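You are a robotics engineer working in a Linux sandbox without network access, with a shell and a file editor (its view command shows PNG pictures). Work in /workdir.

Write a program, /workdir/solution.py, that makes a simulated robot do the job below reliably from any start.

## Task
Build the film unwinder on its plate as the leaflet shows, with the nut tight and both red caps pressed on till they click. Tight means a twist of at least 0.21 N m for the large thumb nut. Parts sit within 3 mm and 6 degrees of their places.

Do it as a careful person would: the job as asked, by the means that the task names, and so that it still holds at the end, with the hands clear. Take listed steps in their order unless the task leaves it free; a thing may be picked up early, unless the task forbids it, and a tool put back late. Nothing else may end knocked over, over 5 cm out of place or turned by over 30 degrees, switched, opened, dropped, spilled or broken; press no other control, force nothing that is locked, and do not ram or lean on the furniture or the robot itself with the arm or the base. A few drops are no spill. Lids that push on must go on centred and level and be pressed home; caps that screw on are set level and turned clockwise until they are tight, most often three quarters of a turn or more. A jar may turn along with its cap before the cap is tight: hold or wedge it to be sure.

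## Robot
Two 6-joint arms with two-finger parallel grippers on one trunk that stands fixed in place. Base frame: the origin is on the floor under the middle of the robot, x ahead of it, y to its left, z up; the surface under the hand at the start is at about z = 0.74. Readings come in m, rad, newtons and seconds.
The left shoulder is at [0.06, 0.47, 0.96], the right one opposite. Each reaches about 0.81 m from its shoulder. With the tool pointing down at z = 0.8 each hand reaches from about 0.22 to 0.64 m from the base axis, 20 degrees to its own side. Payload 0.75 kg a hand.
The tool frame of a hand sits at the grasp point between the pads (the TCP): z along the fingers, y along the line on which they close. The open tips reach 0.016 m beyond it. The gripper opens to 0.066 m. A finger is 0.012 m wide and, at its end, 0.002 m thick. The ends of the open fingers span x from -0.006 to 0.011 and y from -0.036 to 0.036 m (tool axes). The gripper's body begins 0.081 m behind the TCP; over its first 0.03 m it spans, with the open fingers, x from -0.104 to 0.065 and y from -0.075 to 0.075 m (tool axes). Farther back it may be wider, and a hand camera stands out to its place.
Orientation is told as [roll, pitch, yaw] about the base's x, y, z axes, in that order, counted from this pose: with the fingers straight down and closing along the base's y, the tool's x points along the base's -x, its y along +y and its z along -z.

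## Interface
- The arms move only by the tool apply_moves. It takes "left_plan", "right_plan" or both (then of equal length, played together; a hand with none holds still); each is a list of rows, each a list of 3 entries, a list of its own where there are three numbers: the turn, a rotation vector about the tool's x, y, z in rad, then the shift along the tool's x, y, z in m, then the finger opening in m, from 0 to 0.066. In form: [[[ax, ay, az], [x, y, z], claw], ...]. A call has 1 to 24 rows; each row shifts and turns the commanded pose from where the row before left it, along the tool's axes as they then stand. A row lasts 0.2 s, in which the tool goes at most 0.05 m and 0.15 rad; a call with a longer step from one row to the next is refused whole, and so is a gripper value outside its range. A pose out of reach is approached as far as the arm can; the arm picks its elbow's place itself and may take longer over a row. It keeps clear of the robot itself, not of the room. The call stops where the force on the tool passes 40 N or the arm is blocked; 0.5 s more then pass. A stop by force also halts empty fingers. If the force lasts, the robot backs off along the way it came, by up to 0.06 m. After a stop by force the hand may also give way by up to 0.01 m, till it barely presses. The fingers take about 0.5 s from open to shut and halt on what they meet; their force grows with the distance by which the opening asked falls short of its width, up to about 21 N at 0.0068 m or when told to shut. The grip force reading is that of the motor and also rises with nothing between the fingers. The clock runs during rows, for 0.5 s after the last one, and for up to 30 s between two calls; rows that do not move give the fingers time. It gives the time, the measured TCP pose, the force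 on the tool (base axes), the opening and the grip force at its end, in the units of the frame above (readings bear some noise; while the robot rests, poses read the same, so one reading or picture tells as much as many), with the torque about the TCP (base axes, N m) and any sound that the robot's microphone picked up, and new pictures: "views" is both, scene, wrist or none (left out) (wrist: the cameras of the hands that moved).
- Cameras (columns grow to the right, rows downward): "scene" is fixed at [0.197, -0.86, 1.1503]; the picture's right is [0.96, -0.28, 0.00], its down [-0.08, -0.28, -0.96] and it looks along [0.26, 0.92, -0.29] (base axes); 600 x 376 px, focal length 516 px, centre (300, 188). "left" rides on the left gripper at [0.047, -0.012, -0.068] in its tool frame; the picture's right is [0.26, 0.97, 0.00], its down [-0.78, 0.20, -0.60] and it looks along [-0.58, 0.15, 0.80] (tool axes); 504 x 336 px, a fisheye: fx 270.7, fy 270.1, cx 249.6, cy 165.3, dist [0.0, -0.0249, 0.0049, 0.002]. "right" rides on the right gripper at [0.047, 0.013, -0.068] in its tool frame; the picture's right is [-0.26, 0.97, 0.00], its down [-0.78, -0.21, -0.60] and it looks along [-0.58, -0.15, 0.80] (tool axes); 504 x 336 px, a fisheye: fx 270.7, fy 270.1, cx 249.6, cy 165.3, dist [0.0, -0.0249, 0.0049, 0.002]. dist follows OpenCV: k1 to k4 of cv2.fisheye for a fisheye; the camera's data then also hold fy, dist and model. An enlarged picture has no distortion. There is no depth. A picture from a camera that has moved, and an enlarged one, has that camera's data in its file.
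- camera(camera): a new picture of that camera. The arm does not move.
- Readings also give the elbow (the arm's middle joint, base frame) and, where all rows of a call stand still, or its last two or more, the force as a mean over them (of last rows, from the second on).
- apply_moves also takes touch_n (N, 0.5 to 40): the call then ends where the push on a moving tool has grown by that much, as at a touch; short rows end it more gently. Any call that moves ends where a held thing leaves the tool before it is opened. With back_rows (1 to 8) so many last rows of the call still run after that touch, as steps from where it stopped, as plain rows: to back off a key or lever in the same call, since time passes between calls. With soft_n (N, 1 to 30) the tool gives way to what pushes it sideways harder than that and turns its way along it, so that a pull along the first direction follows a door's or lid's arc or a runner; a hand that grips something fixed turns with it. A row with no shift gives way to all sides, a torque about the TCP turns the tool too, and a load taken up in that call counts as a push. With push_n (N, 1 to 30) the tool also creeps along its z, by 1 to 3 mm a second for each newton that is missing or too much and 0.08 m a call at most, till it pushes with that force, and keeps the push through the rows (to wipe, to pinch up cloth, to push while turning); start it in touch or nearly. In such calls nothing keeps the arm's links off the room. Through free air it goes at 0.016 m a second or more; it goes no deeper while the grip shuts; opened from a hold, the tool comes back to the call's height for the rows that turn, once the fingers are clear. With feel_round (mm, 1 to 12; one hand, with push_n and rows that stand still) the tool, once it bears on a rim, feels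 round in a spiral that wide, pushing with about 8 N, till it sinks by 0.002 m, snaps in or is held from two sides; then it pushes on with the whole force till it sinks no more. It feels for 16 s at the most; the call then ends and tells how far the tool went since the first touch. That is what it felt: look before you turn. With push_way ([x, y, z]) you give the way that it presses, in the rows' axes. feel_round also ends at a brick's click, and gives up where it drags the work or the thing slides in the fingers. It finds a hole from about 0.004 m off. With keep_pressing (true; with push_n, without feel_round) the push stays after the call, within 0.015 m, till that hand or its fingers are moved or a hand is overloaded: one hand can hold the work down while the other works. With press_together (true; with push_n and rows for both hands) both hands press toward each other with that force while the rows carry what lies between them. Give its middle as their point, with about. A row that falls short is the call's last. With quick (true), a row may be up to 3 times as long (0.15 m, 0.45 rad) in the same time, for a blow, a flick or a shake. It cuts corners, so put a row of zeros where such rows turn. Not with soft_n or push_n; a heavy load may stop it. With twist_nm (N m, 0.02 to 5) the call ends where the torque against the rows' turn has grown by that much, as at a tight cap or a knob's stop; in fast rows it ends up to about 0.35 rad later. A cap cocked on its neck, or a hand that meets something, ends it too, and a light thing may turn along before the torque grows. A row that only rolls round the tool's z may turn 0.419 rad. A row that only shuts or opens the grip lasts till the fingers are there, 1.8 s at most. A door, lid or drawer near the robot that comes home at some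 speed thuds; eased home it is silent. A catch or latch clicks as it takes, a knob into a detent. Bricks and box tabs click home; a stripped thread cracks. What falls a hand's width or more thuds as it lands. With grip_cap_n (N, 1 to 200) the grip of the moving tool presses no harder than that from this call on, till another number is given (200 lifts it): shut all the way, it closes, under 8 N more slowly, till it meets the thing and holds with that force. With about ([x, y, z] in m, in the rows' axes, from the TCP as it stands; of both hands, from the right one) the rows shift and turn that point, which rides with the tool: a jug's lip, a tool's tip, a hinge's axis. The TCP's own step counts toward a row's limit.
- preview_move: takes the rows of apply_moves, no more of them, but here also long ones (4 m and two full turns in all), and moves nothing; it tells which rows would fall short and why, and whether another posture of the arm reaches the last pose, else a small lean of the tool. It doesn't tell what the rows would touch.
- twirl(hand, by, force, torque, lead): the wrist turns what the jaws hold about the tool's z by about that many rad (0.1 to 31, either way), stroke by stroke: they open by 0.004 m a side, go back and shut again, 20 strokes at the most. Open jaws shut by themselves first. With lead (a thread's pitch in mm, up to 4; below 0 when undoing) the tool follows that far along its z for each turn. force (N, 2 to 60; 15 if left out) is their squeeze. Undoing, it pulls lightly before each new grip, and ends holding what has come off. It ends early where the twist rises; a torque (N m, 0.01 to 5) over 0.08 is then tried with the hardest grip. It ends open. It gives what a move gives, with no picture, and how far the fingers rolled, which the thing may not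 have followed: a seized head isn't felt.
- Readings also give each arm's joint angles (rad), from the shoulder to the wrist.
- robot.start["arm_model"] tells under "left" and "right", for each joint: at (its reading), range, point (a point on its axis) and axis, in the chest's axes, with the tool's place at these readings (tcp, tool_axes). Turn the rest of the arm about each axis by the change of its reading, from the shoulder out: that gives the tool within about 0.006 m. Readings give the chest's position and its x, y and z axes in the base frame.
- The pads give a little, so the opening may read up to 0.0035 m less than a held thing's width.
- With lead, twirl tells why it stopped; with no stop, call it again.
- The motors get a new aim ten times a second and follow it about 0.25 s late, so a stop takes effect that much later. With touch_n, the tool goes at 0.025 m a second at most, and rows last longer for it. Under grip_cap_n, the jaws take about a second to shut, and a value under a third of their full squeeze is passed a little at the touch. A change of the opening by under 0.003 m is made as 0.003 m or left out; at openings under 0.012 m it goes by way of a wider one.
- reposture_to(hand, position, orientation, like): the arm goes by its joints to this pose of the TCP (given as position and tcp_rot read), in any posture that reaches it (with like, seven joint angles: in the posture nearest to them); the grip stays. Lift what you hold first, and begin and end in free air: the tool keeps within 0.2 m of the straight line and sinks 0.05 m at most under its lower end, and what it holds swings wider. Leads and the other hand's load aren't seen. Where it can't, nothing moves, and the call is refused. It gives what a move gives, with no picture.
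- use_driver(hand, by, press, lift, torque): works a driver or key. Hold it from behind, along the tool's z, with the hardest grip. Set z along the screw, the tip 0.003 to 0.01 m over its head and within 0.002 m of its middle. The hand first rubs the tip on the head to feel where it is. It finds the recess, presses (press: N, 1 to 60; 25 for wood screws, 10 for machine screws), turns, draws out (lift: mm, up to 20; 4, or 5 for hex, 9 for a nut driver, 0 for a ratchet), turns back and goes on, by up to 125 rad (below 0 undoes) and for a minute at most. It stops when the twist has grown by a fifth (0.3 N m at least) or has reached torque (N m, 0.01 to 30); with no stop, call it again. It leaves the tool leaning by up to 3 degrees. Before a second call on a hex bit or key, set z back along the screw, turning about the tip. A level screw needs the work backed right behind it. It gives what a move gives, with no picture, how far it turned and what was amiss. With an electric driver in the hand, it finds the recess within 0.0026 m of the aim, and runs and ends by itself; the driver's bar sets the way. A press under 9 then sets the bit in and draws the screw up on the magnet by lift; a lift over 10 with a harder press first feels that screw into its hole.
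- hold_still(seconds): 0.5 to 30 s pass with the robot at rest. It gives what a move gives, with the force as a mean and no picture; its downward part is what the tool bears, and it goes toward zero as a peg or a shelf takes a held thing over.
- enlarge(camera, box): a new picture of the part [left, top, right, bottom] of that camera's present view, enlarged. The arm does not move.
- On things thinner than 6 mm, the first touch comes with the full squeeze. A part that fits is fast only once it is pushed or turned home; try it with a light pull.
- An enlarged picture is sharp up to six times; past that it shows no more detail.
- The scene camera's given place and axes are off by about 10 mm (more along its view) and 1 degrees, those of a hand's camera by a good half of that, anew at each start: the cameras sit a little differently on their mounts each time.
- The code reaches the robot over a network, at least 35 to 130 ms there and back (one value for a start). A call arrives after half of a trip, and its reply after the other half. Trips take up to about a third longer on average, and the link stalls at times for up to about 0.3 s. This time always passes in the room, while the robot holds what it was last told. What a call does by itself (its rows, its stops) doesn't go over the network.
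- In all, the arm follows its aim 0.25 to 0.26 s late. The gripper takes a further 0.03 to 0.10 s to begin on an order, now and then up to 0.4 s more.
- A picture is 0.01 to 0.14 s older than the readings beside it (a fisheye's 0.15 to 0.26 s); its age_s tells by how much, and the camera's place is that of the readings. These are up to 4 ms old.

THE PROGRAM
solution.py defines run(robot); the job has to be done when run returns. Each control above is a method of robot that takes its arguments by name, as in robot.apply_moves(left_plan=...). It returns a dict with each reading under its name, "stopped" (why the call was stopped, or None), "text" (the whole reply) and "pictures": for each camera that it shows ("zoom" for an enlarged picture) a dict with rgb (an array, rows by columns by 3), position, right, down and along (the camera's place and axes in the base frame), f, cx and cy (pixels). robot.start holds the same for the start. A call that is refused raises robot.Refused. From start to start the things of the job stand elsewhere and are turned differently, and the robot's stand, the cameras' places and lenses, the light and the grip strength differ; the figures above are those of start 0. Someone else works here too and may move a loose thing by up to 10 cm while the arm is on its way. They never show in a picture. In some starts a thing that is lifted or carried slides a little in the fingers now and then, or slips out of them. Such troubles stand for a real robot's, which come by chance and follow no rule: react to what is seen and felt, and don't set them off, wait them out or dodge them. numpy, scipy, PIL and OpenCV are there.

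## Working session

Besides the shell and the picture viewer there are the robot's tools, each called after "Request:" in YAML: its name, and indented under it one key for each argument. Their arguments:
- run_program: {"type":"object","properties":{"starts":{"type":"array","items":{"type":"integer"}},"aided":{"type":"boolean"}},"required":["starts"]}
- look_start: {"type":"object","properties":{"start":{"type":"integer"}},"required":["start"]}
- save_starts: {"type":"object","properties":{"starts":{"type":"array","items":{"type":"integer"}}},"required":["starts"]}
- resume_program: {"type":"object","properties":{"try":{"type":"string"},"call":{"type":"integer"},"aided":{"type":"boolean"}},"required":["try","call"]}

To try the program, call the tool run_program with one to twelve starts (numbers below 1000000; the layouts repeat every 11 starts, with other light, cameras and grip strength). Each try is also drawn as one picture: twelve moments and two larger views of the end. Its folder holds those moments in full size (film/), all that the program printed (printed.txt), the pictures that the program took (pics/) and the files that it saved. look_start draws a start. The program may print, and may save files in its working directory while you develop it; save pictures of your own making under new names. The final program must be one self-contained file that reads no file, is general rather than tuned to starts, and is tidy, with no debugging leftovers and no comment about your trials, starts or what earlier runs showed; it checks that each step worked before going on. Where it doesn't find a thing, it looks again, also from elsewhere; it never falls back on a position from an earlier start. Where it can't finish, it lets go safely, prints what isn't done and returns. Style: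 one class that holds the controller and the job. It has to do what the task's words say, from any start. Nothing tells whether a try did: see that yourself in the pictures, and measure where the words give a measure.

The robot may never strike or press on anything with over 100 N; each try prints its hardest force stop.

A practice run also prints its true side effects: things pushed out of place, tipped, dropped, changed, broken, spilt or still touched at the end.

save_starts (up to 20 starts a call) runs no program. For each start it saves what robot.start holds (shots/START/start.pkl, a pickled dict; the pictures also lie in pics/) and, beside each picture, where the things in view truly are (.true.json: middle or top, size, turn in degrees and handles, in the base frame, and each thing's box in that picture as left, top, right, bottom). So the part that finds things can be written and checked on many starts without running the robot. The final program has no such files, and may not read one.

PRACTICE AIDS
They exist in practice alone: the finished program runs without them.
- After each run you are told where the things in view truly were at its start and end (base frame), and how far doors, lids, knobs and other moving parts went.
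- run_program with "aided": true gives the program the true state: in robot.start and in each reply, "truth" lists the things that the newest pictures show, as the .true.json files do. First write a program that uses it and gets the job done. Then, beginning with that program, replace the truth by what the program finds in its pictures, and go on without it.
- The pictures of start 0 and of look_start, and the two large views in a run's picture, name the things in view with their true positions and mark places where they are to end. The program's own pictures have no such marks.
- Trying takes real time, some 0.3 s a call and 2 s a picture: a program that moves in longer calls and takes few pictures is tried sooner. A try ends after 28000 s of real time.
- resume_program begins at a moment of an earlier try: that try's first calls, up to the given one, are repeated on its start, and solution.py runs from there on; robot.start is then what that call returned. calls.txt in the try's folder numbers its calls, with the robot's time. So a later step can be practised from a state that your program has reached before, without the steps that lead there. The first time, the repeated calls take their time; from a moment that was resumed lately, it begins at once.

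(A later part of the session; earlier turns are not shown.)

```bash
cd /workdir; cat src/c_edges.py src/d_maps.py
```

```text
# ------------------------------------------------------------------------------------ fitting models to edges

def project(view, points):
    local = carried(inverse(view.camera), points)
    return local[..., :2] / np.maximum(local[..., 2:], 1e-4) * view.focal + view.centre


def sample(image, pixels, outside=0):
    grid = np.float32(pixels - 0.5)
    return cv2.remap(image, grid[..., 0], grid[..., 1], cv2.INTER_LINEAR, borderValue=outside)


def brightness(colour):
    return (colour[..., 0] + colour[..., 1] + colour[..., 2]) / 3


def blueness(colour):
    return (colour[..., 2] - colour[..., 0]) / (brightness(colour) + 20)


def tinted(colours, tints, loosely=False):
    """Which colours lie in one of the boxes; taken loosely, they may also be in shade or pale with glare."""
    hue, saturation, value = np.moveaxis(cv2.cvtColor(np.float32(colours) / 255, cv2.COLOR_RGB2HSV), 2, 0)
    hue = (hue + 60) % 360 - 60
    boxes = [np.multiply(box, (1, 1, 0.15, 1, 0.4, 1)) + (-5, 5, 0, 0, 0, 0) for box in tints] if loosely else tints
    return np.any([(box[0] <= hue) & (hue <= box[1]) & (box[2] <= saturation) & (saturation <= box[3])
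                   & (box[4] <= value) & (value <= box[5] + 0.01) for box in boxes], axis=0)


def line_edge(start, end, outward, count, test):
    """An edge is its sample points, their tangents, their outward sides and a test of the colours across it."""
    start, end = np.asarray(start, float), np.asarray(end, float)
    points = start + (end - start) * (np.arange(count)[:, None] + 0.5) / count
    return points, np.tile(unit(end - start), (count, 1)), np.tile(np.asarray(outward, float), (count, 1)), test


def arc_edge(middle, radius, count, test, first=0.0, last=2 * np.pi):
    angles = first + (last - first) * (np.arange(count) + 0.5) / count
    outward = np.c_[np.cos(angles), np.sin(angles), np.zeros(count)]
    return np.asarray(middle) + radius * outward, np.cross(UP, outward), outward, test


def facing_arc(middle, radius, eye):
    """First and last angle of the side of an upright cylinder that faces the eye."""
    towards = eye[:2] - np.asarray(middle)[:2]
    half = np.arccos(min(radius / max(np.linalg.norm(towards), 1e-9), 1.0))
    return bearing(towards) - half, bearing(towards) + half


def flank_edges(middle, radius, low, high, eye, count, test):
    """The two outlines of an upright cylinder."""
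    first, last = facing_arc(middle, radius, eye)
    edges = []
    for angle in (first, last) if last - first > 1 else ():
        outward = np.array([np.cos(angle), np.sin(angle), 0])
        foot = np.r_[middle[:2], 0] + radius * outward
        edges.append(line_edge(foot + low * UP, foot + high * UP, outward, count, test))
    return edges


def plate_edges(eye, black_side):
    """The plate's outline and, once it is known which way round it lies, its marks and the posts' flanks."""
    def outline(inner, outer):
        return (blueness(inner) < 0.22) & (brightness(inner) > 50) & (blueness(outer) > blueness(inner) + 0.22)

    def darker(inner, outer):
        return (brightness(inner) < 0.8 * brightness(outer)) & (np.abs(blueness(outer)) < 0.22)

    def lighter(inner, outer):
        ratio = brightness(outer) / (brightness(inner) + 1)
        return (ratio < 0.96) & (ratio > 0.5) & (np.abs(blueness(outer)) < 0.22)

    edges = []
    for axis, sign in ((0, -1), (0, 1), (1, -1), (1, 1)):
        outward, along = sign * np.eye(3)[axis], PLATE_HALF[1 - axis] * np.eye(3)[1 - axis]
        bevel = 1.7 * MM if eye @ outward > PLATE_HALF[axis] else 0.55 * MM
        middle = outward * PLATE_HALF[axis] - bevel * UP
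        edges.append(line_edge(middle - along, middle + along, outward, 36 - 12 * axis, outline))
    if black_side is not None:
        for side, at in enumerate(POSTS_AT):
            edges.append(arc_edge((*at, 0), MARK_RADIUS, 36, darker if side == black_side else lighter))
            edges += flank_edges(at, 3.95 * MM, 3 * MM, 42 * MM, eye, 8, darker)
        edges += flank_edges(SPINDLE_AT, 5.95 * MM, 3 * MM, 47 * MM, eye, 14, darker)
    return edges


def finger_edges(opening):
    def outline(inner, outer):
        return (brightness(inner) < 80) & (brightness(outer) > brightness(inner) + 25)

    edges, length = [], 28 * MM
    for side in (-1, 1):
        back, front = (np.array([x, side * opening / 2, TIP_Z]) for x in TIP_X)
        corner = front + (0, side * TIP_THICKNESS, 0)
        edges += [line_edge(back + (MM, 0, 0), front - (MM, 0, 0), (0, -0.3 * side, 1), 10, outline),
                  line_edge(back, back + length * np.array([-SPREAD_BACK, side * SPREAD_IN, -1]),
                            (-0.3, -side, 0), 20, outline),
                  line_edge(corner, corner + length * np.array([SPREAD_FRONT, side * SPREAD_OUT, -1]),
                            (1, 0.3 * side, 0.5), 20, outline)]
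    return edges


def part_edges(kind, eye, strict):
    """A part's outline and bore; unless strict, also the edges that lie between two of its own faces."""
    def outline(inner, outer):
        alike = tinted(outer, kind.tints) & ~((kind.tints is BLACK) & (brightness(outer) > 2 * brightness(inner) + 25))
        return tinted(inner, kind.tints, not strict) & ~(strict & alike)

    def bore(inner, outer):
        return tinted(outer, CARD if kind is ROLL else kind.tints, not strict) & (
            ~tinted(inner, kind.tints + CARD) | (brightness(inner) < (0.8 if strict else 1.0) * brightness(outer)))

    def core(inner, outer):
        return tinted(inner, CARD) & ~tinted(outer, CARD)

    edges = [arc_edge((0, 0, height), radius, 48, core) for radius, height in kind.rims]
    if kind.bore and eye[2] > kind.height:
        edges.append(arc_edge((0, 0, kind.height), kind.bore, 32, bore))
    for radius, low, high in kind.solid:
        first, last = facing_arc((0, 0), radius, eye)
        if kind.smooth and high - low > MM and low == 0:
            edges += [arc_edge((0, 0, high), radius, 32, outline, last, first + 2 * np.pi),
                      arc_edge((0, 0, low), radius, 24, outline, first, last)]
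            if high - low > 5 * MM:
                count = int(2 + (high - low) / (3 * MM))
                edges += flank_edges((0, 0), radius, low + MM, high - MM, eye, count, outline)
                edges += [] if strict else [arc_edge((0, 0, high), radius, 24, outline, first, last)]
        elif not strict or not kind.smooth:
            edges.append(arc_edge((0, 0, high), radius, 40, outline))
    shown = [~behind_part(kind, eye, points, -0.3 * MM) for points, *_ in edges]
    return [(points[keep], tangents[keep], outward[keep], test)
            for (points, tangents, outward, test), keep in zip(edges, shown) if keep.any()]


def behind_part(kind, eye, points, margin, bore=0):
    """Which points a part hides from the eye, all in the part's frame; with bore, not those seen in its mouth."""
    hidden = np.any([behind_cylinder(eye, points, radius + margin, low - margin, high + margin)
                     for radius, low, high in kind.solid], axis=0)
    return hidden & ~behind_cylinder(eye, points, bore - margin, kind.height - MM, kind.height) if bore else hidden


def behind_placed_part(view, kind, frame, points, margin):
    """Which points a part with this frame hides in a view."""
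    to_part = inverse(frame)
    return behind_part(kind, carried(to_part, view.camera[:3, 3]), carried(to_part, points), margin)


def behind_fingers(view, points, margin=0.7 * MM):
    """Which points the camera's own fingers hide."""
    shape = points.shape[:-1]
    to_tool = inverse(view.tool)
    eye = carried(to_tool, view.camera[:3, 3])
    rays = carried(to_tool, points.reshape(-1, 3)) - eye
    hidden = np.zeros(len(rays), bool)
    for side in (-1, 1):
        half = view.opening / 2
        faces = np.array([(0, 0, 1, TIP_Z), (0, 0, -1, 0.085),
                          (1, 0, SPREAD_FRONT, TIP_X[1] + SPREAD_FRONT * TIP_Z),
                          (-1, 0, SPREAD_BACK, SPREAD_BACK * TIP_Z - TIP_X[0]),
                          (0, side, SPREAD_OUT, half + TIP_THICKNESS + SPREAD_OUT * TIP_Z),
                          (0, -side, -SPREAD_IN, -half - SPREAD_IN * TIP_Z)])
        closing = rays @ faces[:, :3].T
        crossing = (faces[:, 3] + margin - faces[:, :3] @ eye) / np.where(closing == 0, 1e-12, closing)
        enter = np.where(closing < 0, crossing, 0).max(axis=1)
        hidden |= enter < np.minimum(np.where(closing >= 0, crossing, 1).min(axis=1), 1)
    return hidden.reshape(shape)


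def behind_cylinder(eye, points, radius, low, high):
    """Which points an upright cylinder about the origin hides from the eye."""
    rays = points - eye
    square = np.maximum((rays[..., :2] ** 2).sum(axis=-1), 1e-12)
    nearest = -(rays[..., :2] @ eye[:2]) / square
    inside = nearest ** 2 - (eye[:2] @ eye[:2] - radius ** 2) / square
    half = np.sqrt(np.maximum(inside, 0))
    rise = np.where(rays[..., 2] == 0, 1e-12, rays[..., 2])
    levels = np.array([(low - eye[2]) / rise, (high - eye[2]) / rise])
    enter = np.maximum(np.maximum(nearest - half, levels.min(axis=0)), 0)
    return (inside > 0) & (enter < np.minimum(np.minimum(nearest + half, levels.max(axis=0)), 1))


def match_edges(view, frame, edges, span, hidden):
    """Searches across each visible sample of the edges, span pixels either way, for the edge in the picture."""
    matches, offsets = [], np.arange(-span, span + 1)
    for local, tangents, outward, test in edges:
        points = carried(frame, local)
        pixels = project(view, points)
        normals = unit(project(view, carried(frame, local + 1e-4 * tangents)) - pixels)[:, ::-1] * (1, -1)
        outwards = project(view, carried(frame, local + 1e-4 * outward)) - pixels
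        normals *= np.where((normals * outwards).sum(axis=1) < 0, -1, 1)[:, None]
        visible = (pixels > 4).all(axis=1) & (pixels < np.array(view.image.shape[1::-1]) - 4).all(axis=1)
        visible &= ~hidden(points)
        if not visible.any():
            continue
        local, pixels, normals = local[visible], pixels[visible], normals[visible]
        probes = pixels[:, None] + normals[:, None] * np.arange(-span - 3, span + 4)[:, None]
        colours = sample(view.image, np.clip(probes, 0.5, np.array(view.image.shape[1::-1]) - 0.5))
        contrast = np.linalg.norm(colours[:, 2:] - colours[:, :-2], axis=2)
        before, here, after = contrast[:, 1:-3], contrast[:, 2:-2], contrast[:, 3:-1]
        merit = here * ((here >= before) & (here >= after) & test(colours[:, :-6], colours[:, 6:]))
        merit *= np.exp(-0.5 * (offsets / (0.8 * span)) ** 2)
        best = (np.arange(len(local)), merit.argmax(axis=1))
        fraction = 0.5 * (before - after)[best] / np.minimum((before + after - 2 * here)[best], -1e-6)
        matches.append((local, pixels + normals * (offsets[best[1]] + fraction)[:, None], normals, merit[best] > 4))
    if not matches:
        return np.zeros((0, 3)), np.zeros((0, 2)), np.zeros((0, 2)), np.zeros(0, bool)
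    return [np.concatenate(column) for column in zip(*matches)]


def fit_model(view, edges_for, guess, spread, spans, hidden):
    """Moves a rigid model from its guessed frame onto the picture's edges, coarse to fine.

    Gives the frame, what the picture tells of it (inverse covariance), and how many and what share of the
    visible samples lie on an edge.
    """
    frame, prior = guess, np.diag(1 / np.square(spread))
    fit = SimpleNamespace(frame=guess, information=np.zeros((6, 6)), count=0, share=0.0)
    for span in spans:
        eye = carried(inverse(frame), view.camera[:3, 3])
        local, pixels, normals, found = match_edges(view, frame, edges_for(eye), span, hidden)
        if found.sum() < 8:
            return SimpleNamespace(frame=guess, information=np.zeros((6, 6)), count=0, share=0.0)
        local, pixels, normals = local[found], pixels[found], normals[found]
        for scale in np.maximum(span / np.array([2, 3, 5, 7, 7]), 0.5):
            misses, matrix = slope(lambda step: ((project(view, carried(nudged(frame, step), local)) - pixels)
                                                 * normals).sum(axis=1), np.zeros(6))
            weighted = matrix.T / (scale ** 2 + misses ** 2) / 4
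            fit.information = weighted @ matrix
            frame = nudged(frame, np.linalg.solve(fit.information + prior,
                                                  prior @ gap(guess, frame) - weighted @ misses))
        fit.frame, fit.count = frame, int((np.abs(misses) < max(1.2, view.focal / 500)).sum())
        fit.share = fit.count / len(found)
    return fit


def fit_part(view, kind, guess, spread, span, hidden):
    """Fits a part that may lie up to span, in metres, from where it is guessed to be.

    Without a span the guess is taken to be close, and all the part's edges are used from the start.
    """
    scale = view.focal / np.linalg.norm(guess[:3, 3] - view.camera[:3, 3])
    spans = [int(each) for each in (span or 1.5 * MM) * scale * 0.5 ** np.array([0, 0, 1, 2, 3, 4]) if each > 5] + [5]
    rough = fit_model(view, lambda eye: part_edges(kind, eye, span > 0), guess, spread, spans, hidden)
    return fit_model(view, lambda eye: part_edges(kind, eye, False), rough.frame, spread, (4, 3), hidden)


# ------------------------------------------------------------------------------------------ finding things

def bench_map(view, area, height, cell):
    """The picture laid flat on a level plane: colours, and where the picture shows that plane at all."""
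    xs, ys = np.arange(area[0], area[1], cell), np.arange(area[2], area[3], cell)
    points = np.dstack([*np.meshgrid(xs, ys, indexing="ij"), np.full((len(xs), len(ys)), height)])
    pixels = project(view, points)
    seen = (pixels > 1).all(axis=2) & (pixels < np.array(view.image.shape[1::-1]) - 1).all(axis=2)
    seen[seen] = ~behind_fingers(view, points[seen], 3 * MM)
    for part in view.covers:
        seen[seen] = ~behind_placed_part(view, part.kind, part.frame, points[seen], 4 * MM)
    return sample(view.image, np.clip(pixels, -9, 9999)), seen


def bare_bench(view, colours):
    """Which colours are the bench's own, rather than its dim reflection in something dark."""
    return tinted(colours, BENCH) & (colours[..., 1] > 0.47 * view.exposure)


def mean_under(kernel, mask, seen):
    """Mean of a mask under a kernel at every cell, and the share of the kernel that is seen there."""
    kernel = np.float32(kernel) / kernel.sum()
    share = cv2.filter2D(np.float32(seen), -1, kernel, borderType=cv2.BORDER_CONSTANT)
    total = cv2.filter2D(np.float32(mask * seen), -1, kernel, borderType=cv2.BORDER_CONSTANT)
    return total / np.maximum(share, 1e-3), share


def find_plate(view, area, cell=4 * MM):
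    """Best place for a grey rectangle of the plate's size on the blue bench: score and frame."""
    colours, seen = bench_map(view, area, TABLE + PLATE_THICKNESS, cell)
    grey = (np.abs(blueness(colours)) < 0.22) & (brightness(colours) > 60)
    bench = blueness(colours) > 0.3
    xs, ys = np.meshgrid(*[np.arange(-35, 36) * cell] * 2, indexing="ij")
    best = (0.0, None)
    for heading in np.radians(np.arange(-90, 90, 5)):
        beyond = np.maximum(np.abs(xs * np.cos(heading) + ys * np.sin(heading)) - PLATE_HALF[0],
                            np.abs(ys * np.cos(heading) - xs * np.sin(heading)) - PLATE_HALF[1])
        inner, share = mean_under(beyond < 0, grey, seen)
        outer, _ = mean_under((beyond > 0) & (beyond < 20 * MM), bench, seen)
        score = inner * outer * np.minimum(share / 0.8, 1)
        i, j = np.unravel_index(score.argmax(), score.shape)
        if score[i, j] > best[0]:
            best = (score[i, j], pose((area[0] + i * cell, area[2] + j * cell, TABLE + PLATE_THICKNESS),
                                      rotation(heading * UP)))
    return best


def find_black_mark(view, plate):
    """The plate's frame turned so that the posts lie at its -y end, and which of them has the black mark."""
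    choices = []
    for frame in (plate, plate @ pose(axes=rotation(np.pi * UP))):
        for side, at in enumerate(POSTS_AT):
            ring = carried(frame, arc_edge((*at, 0), 0.65 * MARK_RADIUS, 24, None)[0])
            shown = ring[~behind_fingers(view, ring, 4 * MM)]
            if len(shown) > 12:
                choices.append((np.median(brightness(sample(view.image, project(view, shown)[None]))), frame, side))
    choices.sort(key=lambda choice: choice[0])
    if len(choices) < 3 or choices[0][0] > 0.65 * choices[1][0]:
        return None, None
    return choices[0][1:]


def outline_scores(kind, eye, own, bare, seen):
    """How well a part that stands at each cell of a map explains the colours in and around its outline."""
    reach = int((kind.radius + 2 * kind.height + 8 * MM) / CELL)
    steps = np.arange(-reach, reach + 1) * CELL
    cells = np.dstack([*np.meshgrid(steps, steps, indexing="ij"), np.zeros((len(steps),) * 2)])
    inside = behind_part(kind, eye, cells, -1 * MM, kind.bore)
    around = behind_part(kind, eye, cells, 7 * MM) & ~behind_part(kind, eye, cells, 2 * MM)
    inner, share = mean_under(inside, own, seen)
    outer, ring = mean_under(around, np.where(bare, 1, np.where(own, 0, 0.4)), seen)
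    return inner * outer ** 2 * np.minimum(np.minimum(share, ring) / 0.5, 1)


def find_parts(views, kind, area):
    """Frames in which the views show a part standing on the bench, with their scores, best first."""
    least, pad = 0.4 * (kind.radius ** 2 - kind.bore ** 2) / CELL ** 2, int((kind.radius + kind.height) / CELL) + 8
    sharp = broad = weights = 0
    for view in views:
        colours, seen = bench_map(view, area, TABLE, CELL)
        scores, own, bare = np.zeros(seen.shape, np.float32), tinted(colours, kind.tints), bare_bench(view, colours)
        _, _, blobs, middles = cv2.connectedComponentsWithStats(np.uint8(own & seen))
        for (left, top, wide, high, size), (j, i) in zip(blobs[1:], middles[1:]):
            if size > least:
                window = np.s_[max(top - pad, 0):top + high + pad, max(left - pad, 0):left + wide + pad]
                eye = view.camera[:3, 3] - (area[0] + i * CELL, area[2] + j * CELL, TABLE)
                scores[window] = np.maximum(scores[window],
                                            outline_scores(kind, eye, own[window], bare[window], seen[window]))
        weight = np.clip(2 * cv2.blur(np.float32(seen), (pad, pad)) - 1, 0, 1) ** 2
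        sharp, weights = sharp + weight * scores, weights + weight
        broad = broad + weight * cv2.dilate(scores, np.ones((7, 7)))
    scores = broad / np.maximum(weights, 0.3)
    merit = scores + 0.5 * sharp / np.maximum(weights, 0.3)
    peaks = np.argwhere((merit >= cv2.dilate(merit, np.ones((15, 15)))) & (scores > 0.25))
    found = [(scores[i, j], pose((area[0] + i * CELL, area[2] + j * CELL, TABLE))) for i, j in peaks]
    return sorted(found, key=lambda each: -each[0])
```

```bash
cd /workdir; cat src/e_plan.py src/f_ctrl.py
```

```text
# ------------------------------------------------------------------------------------------ choosing grips

def cell_of(points):
    """Row and column in a map of the bench."""
    size = np.ceil(np.diff(BENCH_AREA)[::2] / CELL - 1e-6).astype(int)
    cells = np.clip(np.rint((np.asarray(points)[..., :2] - BENCH_AREA[::2]) / CELL).astype(int), 0, size - 1)
    return cells[..., 0], cells[..., 1]


def disc_of(radius):
    return cv2.getStructuringElement(cv2.MORPH_ELLIPSE, (2 * round(radius / CELL) + 1,) * 2)


def add_cylinder(heights, middle, radius, top):
    row, column = cell_of(middle)
    outline = cv2.circle(np.zeros(heights.shape, np.uint8), (int(column), int(row)), round(radius / CELL), 1, -1)
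    heights[outline > 0] = np.maximum(heights[outline > 0], top)


def covered_cells(views):
    """Where on a map of the bench the views show something other than the bare bench."""
    bare = shown = False
    for view in views:
        colours, seen = bench_map(view, BENCH_AREA, TABLE, CELL)
        bare, shown = bare | seen & bare_bench(view, colours), shown | seen
    return shown & ~bare


def clutter_heights(covered):
    """Guessed heights of unknown things on the bench: the broader, the taller."""
    taken = np.uint8(covered)
    front, back = cell_of([(PLATFORM_EDGE + 0.07, 0), (BACK_ROW, 0)])[0]
    taken[:front], taken[back:] = 0, np.maximum.accumulate(taken[back:])
    inside = cv2.distanceTransform(taken, cv2.DIST_L2, 3) * CELL
    broad = cv2.dilate(inside, disc_of(14 * MM)) > 12 * MM
    return np.float32(TABLE + taken * np.where(broad, np.clip(0.05 + 1.5 * inside, 0.115, 0.27), 0.012))


def grown(heights):
    """The same map, with the tall things on it somewhat wider and taller."""
    tall = np.where(heights > TABLE + 0.05, heights + 0.02, TABLE)
    return np.maximum(heights, cv2.dilate(np.float32(tall), disc_of(6 * MM)))


def finger_gap(kind):
    """The opening with which the fingers go down around a part."""
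    return kind.width + 16 * MM


def hand_points(opening):
    """Points on the underside of the hand, in the tool frame."""
    points = [(x, side * y, TIP_Z - back) for side in (-1, 1) for back in np.array([0, 10, 25, 45, 70, 95]) * MM
              for x in (TIP_X[0] - SPREAD_BACK * back, TIP_X[1] + SPREAD_FRONT * back)
              for y in (opening / 2, opening / 2 + TIP_THICKNESS + SPREAD_OUT * back)]
    for first, last, half, low, high in HAND_BOXES:
        xs, ys = (np.linspace(a, b, int((b - a) / (9 * MM)) + 2) for a, b in ((first, last), (-half, half)))
        points += [(x, y, high) for x in xs for y in ys] + [(last, y, low) for y in ys]
    return np.array(points)


def grip_pose(kind, lean, side):
    """The tool's pose in the frame of a part that it grips, heading along that frame's x."""
    axes = tool_axes(0, lean)
    pad = np.array([np.mean(TIP_X) + 4 * MM * np.sin(lean), 0, TIP_Z])
    lowest = min(axes[2, 0] * (x - pad[0]) for x in TIP_X)
    return holding(pad, axes, (0, side * kind.offset, kind.height - kind.depth - lowest))


def turned_to(place, heading):
    return pose(place, rotation(heading * UP))


def posture_costs(arm, tools):
    """How awkward tool poses are: near the end of the arm's reach, or with the wrist straight or twisted."""
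    fingers = tools[:, :3, 2]
    wrist = tools[:, :3, 3] - WRIST_TO_TCP * fingers - arm.shoulder
    reach, azimuth = np.linalg.norm(wrist, axis=1), bearing(wrist.T)
    fold, lift = (np.arccos(np.clip((reach ** 2 + near ** 2 - far ** 2) / (2 * reach * near), -1, 1))
                  for near, far in ((FOREARM, UPPER_ARM), (UPPER_ARM, FOREARM)))
    rise = np.arcsin(wrist[:, 2] / reach)
    dip = fold - rise
    outwards = fingers[:, 0] * np.cos(azimuth) + fingers[:, 1] * np.sin(azimuth)
    bend = -np.sin(dip) * outwards - np.cos(dip) * fingers[:, 2]
    twist = np.abs((bearing(tools[:, :3, 1].T) - np.pi / 2 - azimuth + np.pi) % (2 * np.pi) - np.pi)
    lowest = deflected(arm, np.r_[0, arm.limits[SHOULDER, 1], 0.7, 0, 0.5, 0], arm.calibration)[2]
    spare = rise + lift - np.arcsin(unit(lowest[SHOULDER + 1] - lowest[SHOULDER])[2])
    cost = (0.4 * twist + np.maximum(reach - LONGEST_REACH + 0.025, 0) * 40 + np.maximum(0.55 - bend, 0) * 4
            + np.maximum(0.07 - spare, 0) * 40)
    possible = (reach < LONGEST_REACH - 4 * MM) & (reach > 0.25) & (bend > 0.14) & (twist < 2.0) & (spare > 0.015)
    return np.where(possible, cost, np.inf)


def grip_costs(arms, kind, place, rise, heights):
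    """The cost of each heading for each way to hold a part at a place, from which it has to rise that far.

    The ways are keyed by hand, lean and the side on which the fingers take an off-centre grip.
    """
    near, wide = (cv2.dilate(heights, disc_of(margin)) for margin in (4 * MM, 12 * MM))
    frames = np.array([turned_to(place, heading) for heading in HEADINGS])
    hand, costs = hand_points(finger_gap(kind)), {}
    for lean in LEANS:
        for side in (-1, 1) if kind.offset else (0,):
            tools = frames @ grip_pose(kind, lean, side)
            points = np.einsum("hij,pj->hpi", tools[:, :3, :3], hand) + tools[:, None, :3, 3]
            crowding = sum(weight * np.maximum(level[cell_of(points)] + margin - points[..., 2], 0).max(axis=1)
                           for level, margin, weight in ((near, 0, 1500), (wide, 6 * MM, 60)))
            for arm in arms:
                posture = np.maximum(posture_costs(arm, tools), posture_costs(arm, pose(rise * UP) @ tools))
                costs[arm.hand, lean, side] = crowding + posture + abs(lean - 0.05) + 3 * max(lean - 0.55, 0)
    return costs


def discourage(costs, way, heading):
    """Raises the cost of the grips that are much like one that was tried before."""
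    for (hand, lean, _), row in costs.items():
        if hand == way[0]:
            row += 1.5 * np.exp(-((HEADINGS - heading) / 0.6) ** 2 - ((lean - way[1]) / 0.4) ** 2)


def best_transfer(taking, leaving):
    """The cheapest way to hold a part at both ends of a transfer, with its cost and both headings."""
    way = min(taking, key=lambda each: taking[each].min() + leaving[each].min())
    return SimpleNamespace(way=way, cost=taking[way].min() + leaving[way].min(),
                           taking=HEADINGS[taking[way].argmin()], leaving=HEADINGS[leaving[way].argmin()])


def best_stroke(costs):
    """The way to hold a part that allows the longest turn, with the headings at which that begins and ends."""
    strokes = []
    for (hand, lean, _), row in costs.items():
        bounds = np.flatnonzero(np.diff(np.r_[0, row < min(row.min() + 1.5, 6.0), 0]))
        strokes += [SimpleNamespace(hand=hand, lean=lean, first=HEADINGS[end - 1], last=HEADINGS[start],
                                    merit=HEADINGS[end - 1] - HEADINGS[start] - 2 * row[start:end].mean())
                    for start, end in bounds.reshape(-1, 2)]
    return max(strokes, key=lambda stroke: stroke.merit, default=None)


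class Mishap(Exception):
    """An attempt at a step went wrong."""


class UnwinderBuilder:
    """The controller of both arms and the job that they do."""

    def __init__(self, robot):
        self.robot = robot
        self.reading = robot.start
        self.arms = {hand: self.make_arm(hand) for hand in HANDS}
        self.sounds = []
        self.plate = None
        self.black_side = None
        self.sightings = []
        self.parts, self.mistaken, self.clutter, self.searches = [], [], None, 0

    # ------------------------------------------------------------------------------------------- readings

    def make_arm(self, hand):
        start = self.robot.start
        model = start["arm_model"][hand]
        chest = pose(start["chest position"], np.array(start["chest axes"]).T)
        arm = SimpleNamespace(hand=hand, rest=np.array(model["at"])[JOINTS], limits=np.array(model["range"])[JOINTS])
        arm.points = carried(chest, np.array(model["point"])[JOINTS])
        arm.axes = unit(np.array(model["axis"])[JOINTS] @ chest[:3, :3].T)
        arm.rest_tool = chest @ pose(model["tcp"], self.squared(np.array(model["tool_axes"]).T))
        arm.shoulder = arm.points[SHOULDER]
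        arm.calibration = np.zeros(len(CALIBRATION_SPREAD))
        arm.mount = inverse(self.read_tool(arm)) @ self.read_camera(start["pictures"][hand])
        picture = np.float32(start["pictures"][hand]["rgb"])
        arm.bench = np.median(picture[tinted(picture, BENCH)], axis=0)
        arm.angles = arm.rest
        self.read_joints(arm)
        arm.aim, arm.way, arm.opening = arm.angles.copy(), np.zeros(6), FULL_OPENING
        arm.edges, arm.touch = list(SHOULDER_LEADS), None
        arm.side, arm.parked, arm.astray, arm.load = np.sign(arm.shoulder[1]), False, False, None
        return arm

    @staticmethod
    def squared(axes):
        left, _, right = np.linalg.svd(axes)
        return left @ right

    def read_tool(self, arm):
        roll, pitch, yaw = self.reading[arm.hand + "_tcp_rot"]
        axes = rotation([0, 0, yaw]) @ rotation([0, pitch, 0]) @ rotation([roll, 0, 0]) @ DOWNWARD
        return pose(self.reading[arm.hand + "_position"], axes)

    def read_camera(self, picture):
        axes = np.array([picture["right"], picture["down"], picture["along"]]).T
        return pose(picture["position"], self.squared(axes))

    def read_joints(self, arm):
        """The joint angles, from the pose reading, which is finer than their own."""
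        coarse = np.array(self.reading[arm.hand + "_joint angles"])[JOINTS]
        arm.angles = solve_joints(lambda angles: forward(arm, angles), self.read_tool(arm), coarse)

    def call(self, control, **arguments):
        try:
            self.reading = control(**arguments)
        except self.robot.Refused as refusal:
            raise Mishap(f"a call was refused: {refusal}") from refusal
        self.sounds.append(str(self.reading.get("heard", "")))
        for arm in self.arms.values():
            self.read_joints(arm)

    def width(self, arm):
        return self.reading[arm.hand + "_opening"]

    def force(self, arm):
        return np.array(self.reading[arm.hand + "_wrist_force"])

    def twist(self, arm):
        """The torque against a clockwise turn, about the tool's z."""
        return -np.array(self.reading[arm.hand + "_moment"]) @ self.read_tool(arm)[:3, 2]

    def tool(self, arm):
        """Where the tool truly is."""
        return deflected(arm, arm.angles, arm.calibration)[0]

    def joints_for(self, arm, goal, near):
        return solve_joints(lambda angles: deflected(arm, angles, arm.calibration), goal, near)

    # --------------------------------------------------------------------------------------------- motion

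    def send(self, arm, aims, opening=None):
        """Commands a series of joint aims, one row each unless a step is too long."""
        if opening is not None:
            arm.opening = float(np.clip(opening, 0, FULL_OPENING))
        rows, last = [], forward(arm, arm.aim)[0]
        for aim in aims:
            goal = forward(arm, aim)[0]
            step = gap(goal, last)
            only_roll = np.abs(aim - arm.aim)[:5].max() < 1e-9
            count = int(max(np.linalg.norm(step[:3]) / 0.049, np.linalg.norm(step[3:]) / (0.3 if only_roll else 0.148)))
            for _ in range(count + 1):
                part = step / (count + 1)
                rows.append([(part[3:] @ last[:3, :3]).tolist(), (part[:3] @ last[:3, :3]).tolist(), arm.opening])
                last = nudged(last, part)
            arm.aim, last = aim, goal
        arm.astray, astray = True, arm.astray
        for first in range(0, len(rows), 24):
            self.call(self.robot.apply_moves, **{arm.hand + "_plan": rows[first:first + 24]})
            if self.reading["stopped"] or any("out of reach" in key for key in self.reading):
                arm.aim, arm.way = arm.angles.copy(), np.zeros(6)
                raise Mishap(f"the {arm.hand} arm stopped: {self.reading['stopped'] or 'out of reach'}")
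        arm.astray = astray

    def regain(self, arm):
        """After a stop, commands the pose at which the arm stands, so that its aim is known again."""
        if arm.astray:
            angles = arm.angles
            self.call(self.robot.reposture_to, hand=arm.hand, position=list(self.reading[arm.hand + "_position"]),
                      orientation=list(self.reading[arm.hand + "_tcp_rot"]),
                      like=list(self.reading[arm.hand + "_joint angles"]))
            arm.aim, arm.way, arm.astray = angles, np.zeros(6), False

    def follow(self, arm, path, opening=None, afresh=False):
        """Takes the joints along a path of angles. Each aim leads its joint to the edge of the dead band.

        A lead that has built up is kept while its joint keeps its way, unless the path starts afresh.
        Where the shoulder's edges lie is learnt from free moves near the bench.
        """
        aims, lead, first, last = [], arm.aim - arm.angles, arm.angles, arm.angles
        if afresh:
            lead = np.clip(lead, *USUAL_LEADS)
        for angles in path:
            moving = np.abs(angles - last) > 4e-4
            way = np.where(moving, np.sign(angles - last), arm.way)
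            lead = lead + PLAY * (way - arm.way)
            down = way[SHOULDER]
            edge = arm.edges[int(down > 0)]
            if moving[SHOULDER] and (afresh or down != arm.way[SHOULDER] or down * (edge - lead[SHOULDER]) > 0.022):
                lead[SHOULDER] = edge - (0 if afresh else 0.003 * down)
            aims.append(np.clip(angles + np.clip(lead, *LARGEST_LEADS), *arm.limits.T))
            arm.way, last = way, angles
        self.send(arm, aims, opening)
        free = abs(self.force(arm)[2]) < FRICTION_PUSH + TOUCH and self.tool(arm)[2, 3] < TRAVEL_HEIGHT + 0.02
        if free and moving[SHOULDER] and down * (arm.angles - first)[SHOULDER] > 0.004:
            arm.edges[int(down > 0)] += 0.35 * ((arm.aim - arm.angles)[SHOULDER] - edge)

    def ease_off(self, arm, aim, way):
        """Goes back to an earlier aim, at which the tool did not press, and to the way that the joints had then."""
        self.send(arm, [aim])
        arm.way = way

    def within_reach(self, arm, goal):
        """The goal, drawn in towards the shoulder as far as the arm's length demands."""
        wrist = carried(goal, (0, 0, -WRIST_TO_TCP)) - arm.shoulder
        excess = np.linalg.norm(wrist[:2]) - np.sqrt(LONGEST_REACH ** 2 - wrist[2] ** 2)
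        return nudged(goal, np.r_[-max(excess, 0) * unit(wrist[:2]), 0, 0, 0, 0])

    def glide(self, arm, goals, pace=0.035, opening=None):
        """Moves the tool through the goals on straight lines, at most pace a row, easing in and out."""
        path, tool, angles = [], self.tool(arm), arm.angles
        for goal in goals:
            step = gap(goal, tool)
            count = int(max(np.linalg.norm(step[:3]) / pace, np.linalg.norm(step[3:]) / 0.12) * 1.2) + 1
            for share in np.arange(1, count + 1) / count:
                eased = share - 0.2 * np.sin(2 * np.pi * share) / (2 * np.pi)
                angles = self.joints_for(arm, self.within_reach(arm, nudged(tool, step * eased)), angles)
                path.append(angles)
            tool = goal
        self.follow(arm, path, opening, True)

    def miss(self, arm, goal, point):
        """How far a point of the tool, and the tool's axes, are from where the goal puts them."""
        return gap(self.within_reach(arm, goal) @ pose(point), self.tool(arm) @ pose(point))

    def correct(self, arm, miss, point):
        """One small step that takes out a miss, above all its sideways part, sparing joints a turn round."""
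        tool, axes, points = deflected(arm, arm.angles, arm.calibration)
        weights = 1 / np.array([0.2 * MM, 0.2 * MM, 1.0 * MM, 0.006, 0.006, 0.02])
        matrix = jacobian(axes, points, carried(tool, point)) * weights[:, None]
        free = np.ones(6, bool)
        for _ in range(3):
            step = np.zeros(6)
            step[free] = np.linalg.solve(matrix[:, free].T @ matrix[:, free] + 400 * np.eye(free.sum()),
                                         matrix[:, free].T @ (miss * weights))
            futile = (step * arm.way < 0) & (np.abs(step) < LEAST_TURN_ROUND)
            futile[SHOULDER] &= abs(miss[2]) < 1.4 * MM
            if not futile.any():
                break
            free &= ~futile
        self.follow(arm, [arm.angles + step])

    def fine_step(self, arm, shift, point):
        """The joint step that shifts a point of the tool with the wrist and, if it is to rise or sink, the elbow."""
        tool, axes, points = deflected(arm, arm.angles, arm.calibration)
        shares = np.array([0.1, 0, len(shift) > 2, 1, 1, 0])
        matrix = jacobian(axes, points, carried(tool, point))[:len(shift)] * shares
        return shares * (matrix.T @ np.linalg.solve(matrix @ matrix.T + 1e-5 * np.eye(len(shift)), shift))

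    def trim(self, arm, miss, point):
        """Takes out a small sideways miss."""
        step = self.fine_step(arm, miss[:2], point)
        step[(step * arm.way < 0) & (np.abs(step) < LEAST_TURN_ROUND)] = 0
        self.follow(arm, [arm.angles + step])

    def settle(self, arm, goal, point, sideways=0.4 * MM, above=1.0 * MM, below=3.0 * MM, tries=14):
        """Closes in on a goal, if possible from above, until a point of the tool is within the tolerances."""
        for _ in range(tries):
            if self.force(arm)[2] > FRICTION_PUSH + 3 * TOUCH:
                raise Mishap(f"the {arm.hand} hand met something")
            miss = self.miss(arm, goal, point)
            off, level = np.linalg.norm(miss[:2]), -above < miss[2] < below
            if not level or off > 2.5 * MM or np.linalg.norm(miss[3:5]) > 0.025:
                miss[2] = 0 if level else miss[2] + (0.5 * above if miss[2] < 0 else 0)
                self.correct(arm, 0.8 * miss, point)
            elif off > sideways:
                self.trim(arm, 0.8 * miss, point)
            else:
                return True
        return False

    def set_opening(self, arm, opening):
        self.send(arm, [arm.aim] * 2, opening)

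    # ---------------------------------------------------------------------------------- pictures, calibration

    def look(self, arm, box):
        """An enlarged picture by the arm's camera, with the camera's true place."""
        self.call(self.robot.hold_still, seconds=0.5)
        picture = self.robot.enlarge(camera=arm.hand, box=[int(value) for value in box])["pictures"]["zoom"]
        read = self.read_camera(picture) @ inverse(arm.mount)
        image = np.float32(np.minimum(picture["rgb"] * BENCH_COLOUR * arm.bench[1] / arm.bench, 255))
        view = SimpleNamespace(arm=arm, image=cv2.GaussianBlur(image, (0, 0), 0.8), exposure=arm.bench[1],
                               focal=picture["f"], centre=np.array([picture["cx"], picture["cy"]]),
                               angles=solve_joints(lambda angles: forward(arm, angles), read, arm.angles),
                               opening=self.width(arm), covers=[part for part in self.parts if part.fitted])
        return self.locate(view)

    @staticmethod
    def true_mount(arm, calibration):
        return nudged(arm.mount, calibration[11:])

    def locate(self, view):
        view.tool = deflected(view.arm, view.angles, view.arm.calibration)[0]
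        view.camera = view.tool @ self.true_mount(view.arm, view.arm.calibration)
        return view

    def note_sighting(self, view, fit, of_plate):
        """Keeps a fit as evidence for the calibration."""
        turn = np.kron(np.eye(2), (np.eye(4) if of_plate else view.tool)[:3, :3])
        covariance = np.linalg.inv(turn.T @ fit.information @ turn + np.eye(6))
        floor = np.diag(np.square([0.2 * MM] * 3 + [0.001] * 3)) * (1 if of_plate else 4)
        self.sightings.append(SimpleNamespace(
            arm=view.arm, angles=view.angles, of_plate=of_plate, seen=inverse(view.camera) @ fit.frame,
            weight=np.linalg.cholesky(np.linalg.inv(covariance + floor)).T))

    def sight_fingers(self, view):
        known = any(each.arm is view.arm and not each.of_plate for each in self.sightings)
        fit = fit_model(view, lambda eye: finger_edges(view.opening), view.tool, [0.007] * 3 + [0.007] * 3,
                        (8, 4, 3) if known else (60, 40, 20, 10, 5, 3), lambda points: np.zeros(len(points), bool))
        if fit.share > 0.5:
            self.note_sighting(view, fit, False)
            self.calibrate()
            self.locate(view)
        return fit.share > 0.5

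    def fit_plate(self, view, guess, spans):
        return fit_model(view, lambda eye: plate_edges(eye, self.black_side), guess,
                         [0.02] * 3 + [0.06] * 3, spans, lambda points: self.hidden(view, points))

    def sight_plate(self, view, guess, spans):
        fit = self.fit_plate(view, guess, spans)
        good = fit.share > 0.5 and fit.count > 50
        if good:
            self.note_sighting(view, fit, True)
            self.calibrate()
            self.locate(view)
        return good

    def calibrate(self):
        """Fits the plate's place and both arms' unknowns to all sightings so far."""
        size = len(CALIBRATION_SPREAD)
        for _ in range(3):
            plate = np.eye(4) if self.plate is None else self.plate
            unknowns = np.concatenate([np.zeros(4)] + [arm.calibration for arm in self.arms.values()])
            unknowns[2] = 0 if self.plate is None else plate[2, 3] - TABLE - PLATE_THICKNESS
            normal = np.diag(1 / np.square(np.r_[1, 1, 0.005, 1, CALIBRATION_SPREAD, CALIBRATION_SPREAD]))
            pull = -normal @ unknowns
            for each in self.sightings:
                columns = np.r_[:4, 4 + size * HANDS.index(each.arm.hand) + np.arange(size)]
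                miss, matrix = self.sighting_miss(each, plate)
                miss, matrix = each.weight @ miss, each.weight @ matrix
                trust = 1 / (1 + miss @ miss / 30)
                normal[np.ix_(columns, columns)] += trust * matrix.T @ matrix
                pull[columns] -= trust * matrix.T @ miss
            step = np.linalg.solve(normal, pull)
            if self.plate is not None:
                self.plate = nudged(plate, np.r_[step[:3], 0, 0, step[3]])
            for arm, change in zip(self.arms.values(), step[4:].reshape(2, size)):
                arm.calibration = arm.calibration + change

    def sighting_miss(self, sighting, plate):
        """By how much a sighting disagrees with the calibration, and how that changes with the unknowns."""
        arm = sighting.arm
        mount = self.true_mount(arm, arm.calibration)
        tool, axes, points = deflected(arm, sighting.angles, arm.calibration)
        base = tool if sighting.of_plate else np.eye(4)
        camera = base @ mount
        seen = camera @ sighting.seen
        matrix = np.zeros((6, 4 + len(CALIBRATION_SPREAD)))
        matrix[:3, -6:-3] = base[:3, :3]
        matrix[:, -3:] = jacobian(base[:3, :3].T, camera[:3, 3], seen[:3, 3])
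        if not sighting.of_plate:
            return gap(seen, np.eye(4)), matrix
        levers = -np.cross(axes, carried(tool, (0, 0, -0.1)) - points)[:, 2]
        matrix[[0, 1, 2, 5], [0, 1, 2, 3]] = -1
        matrix[:, 4:10] = jacobian(axes, points, seen[:3, 3])
        matrix[:, 10:15] = matrix[:, 5:10] * levers[1:]
        return gap(seen, plate), matrix
```

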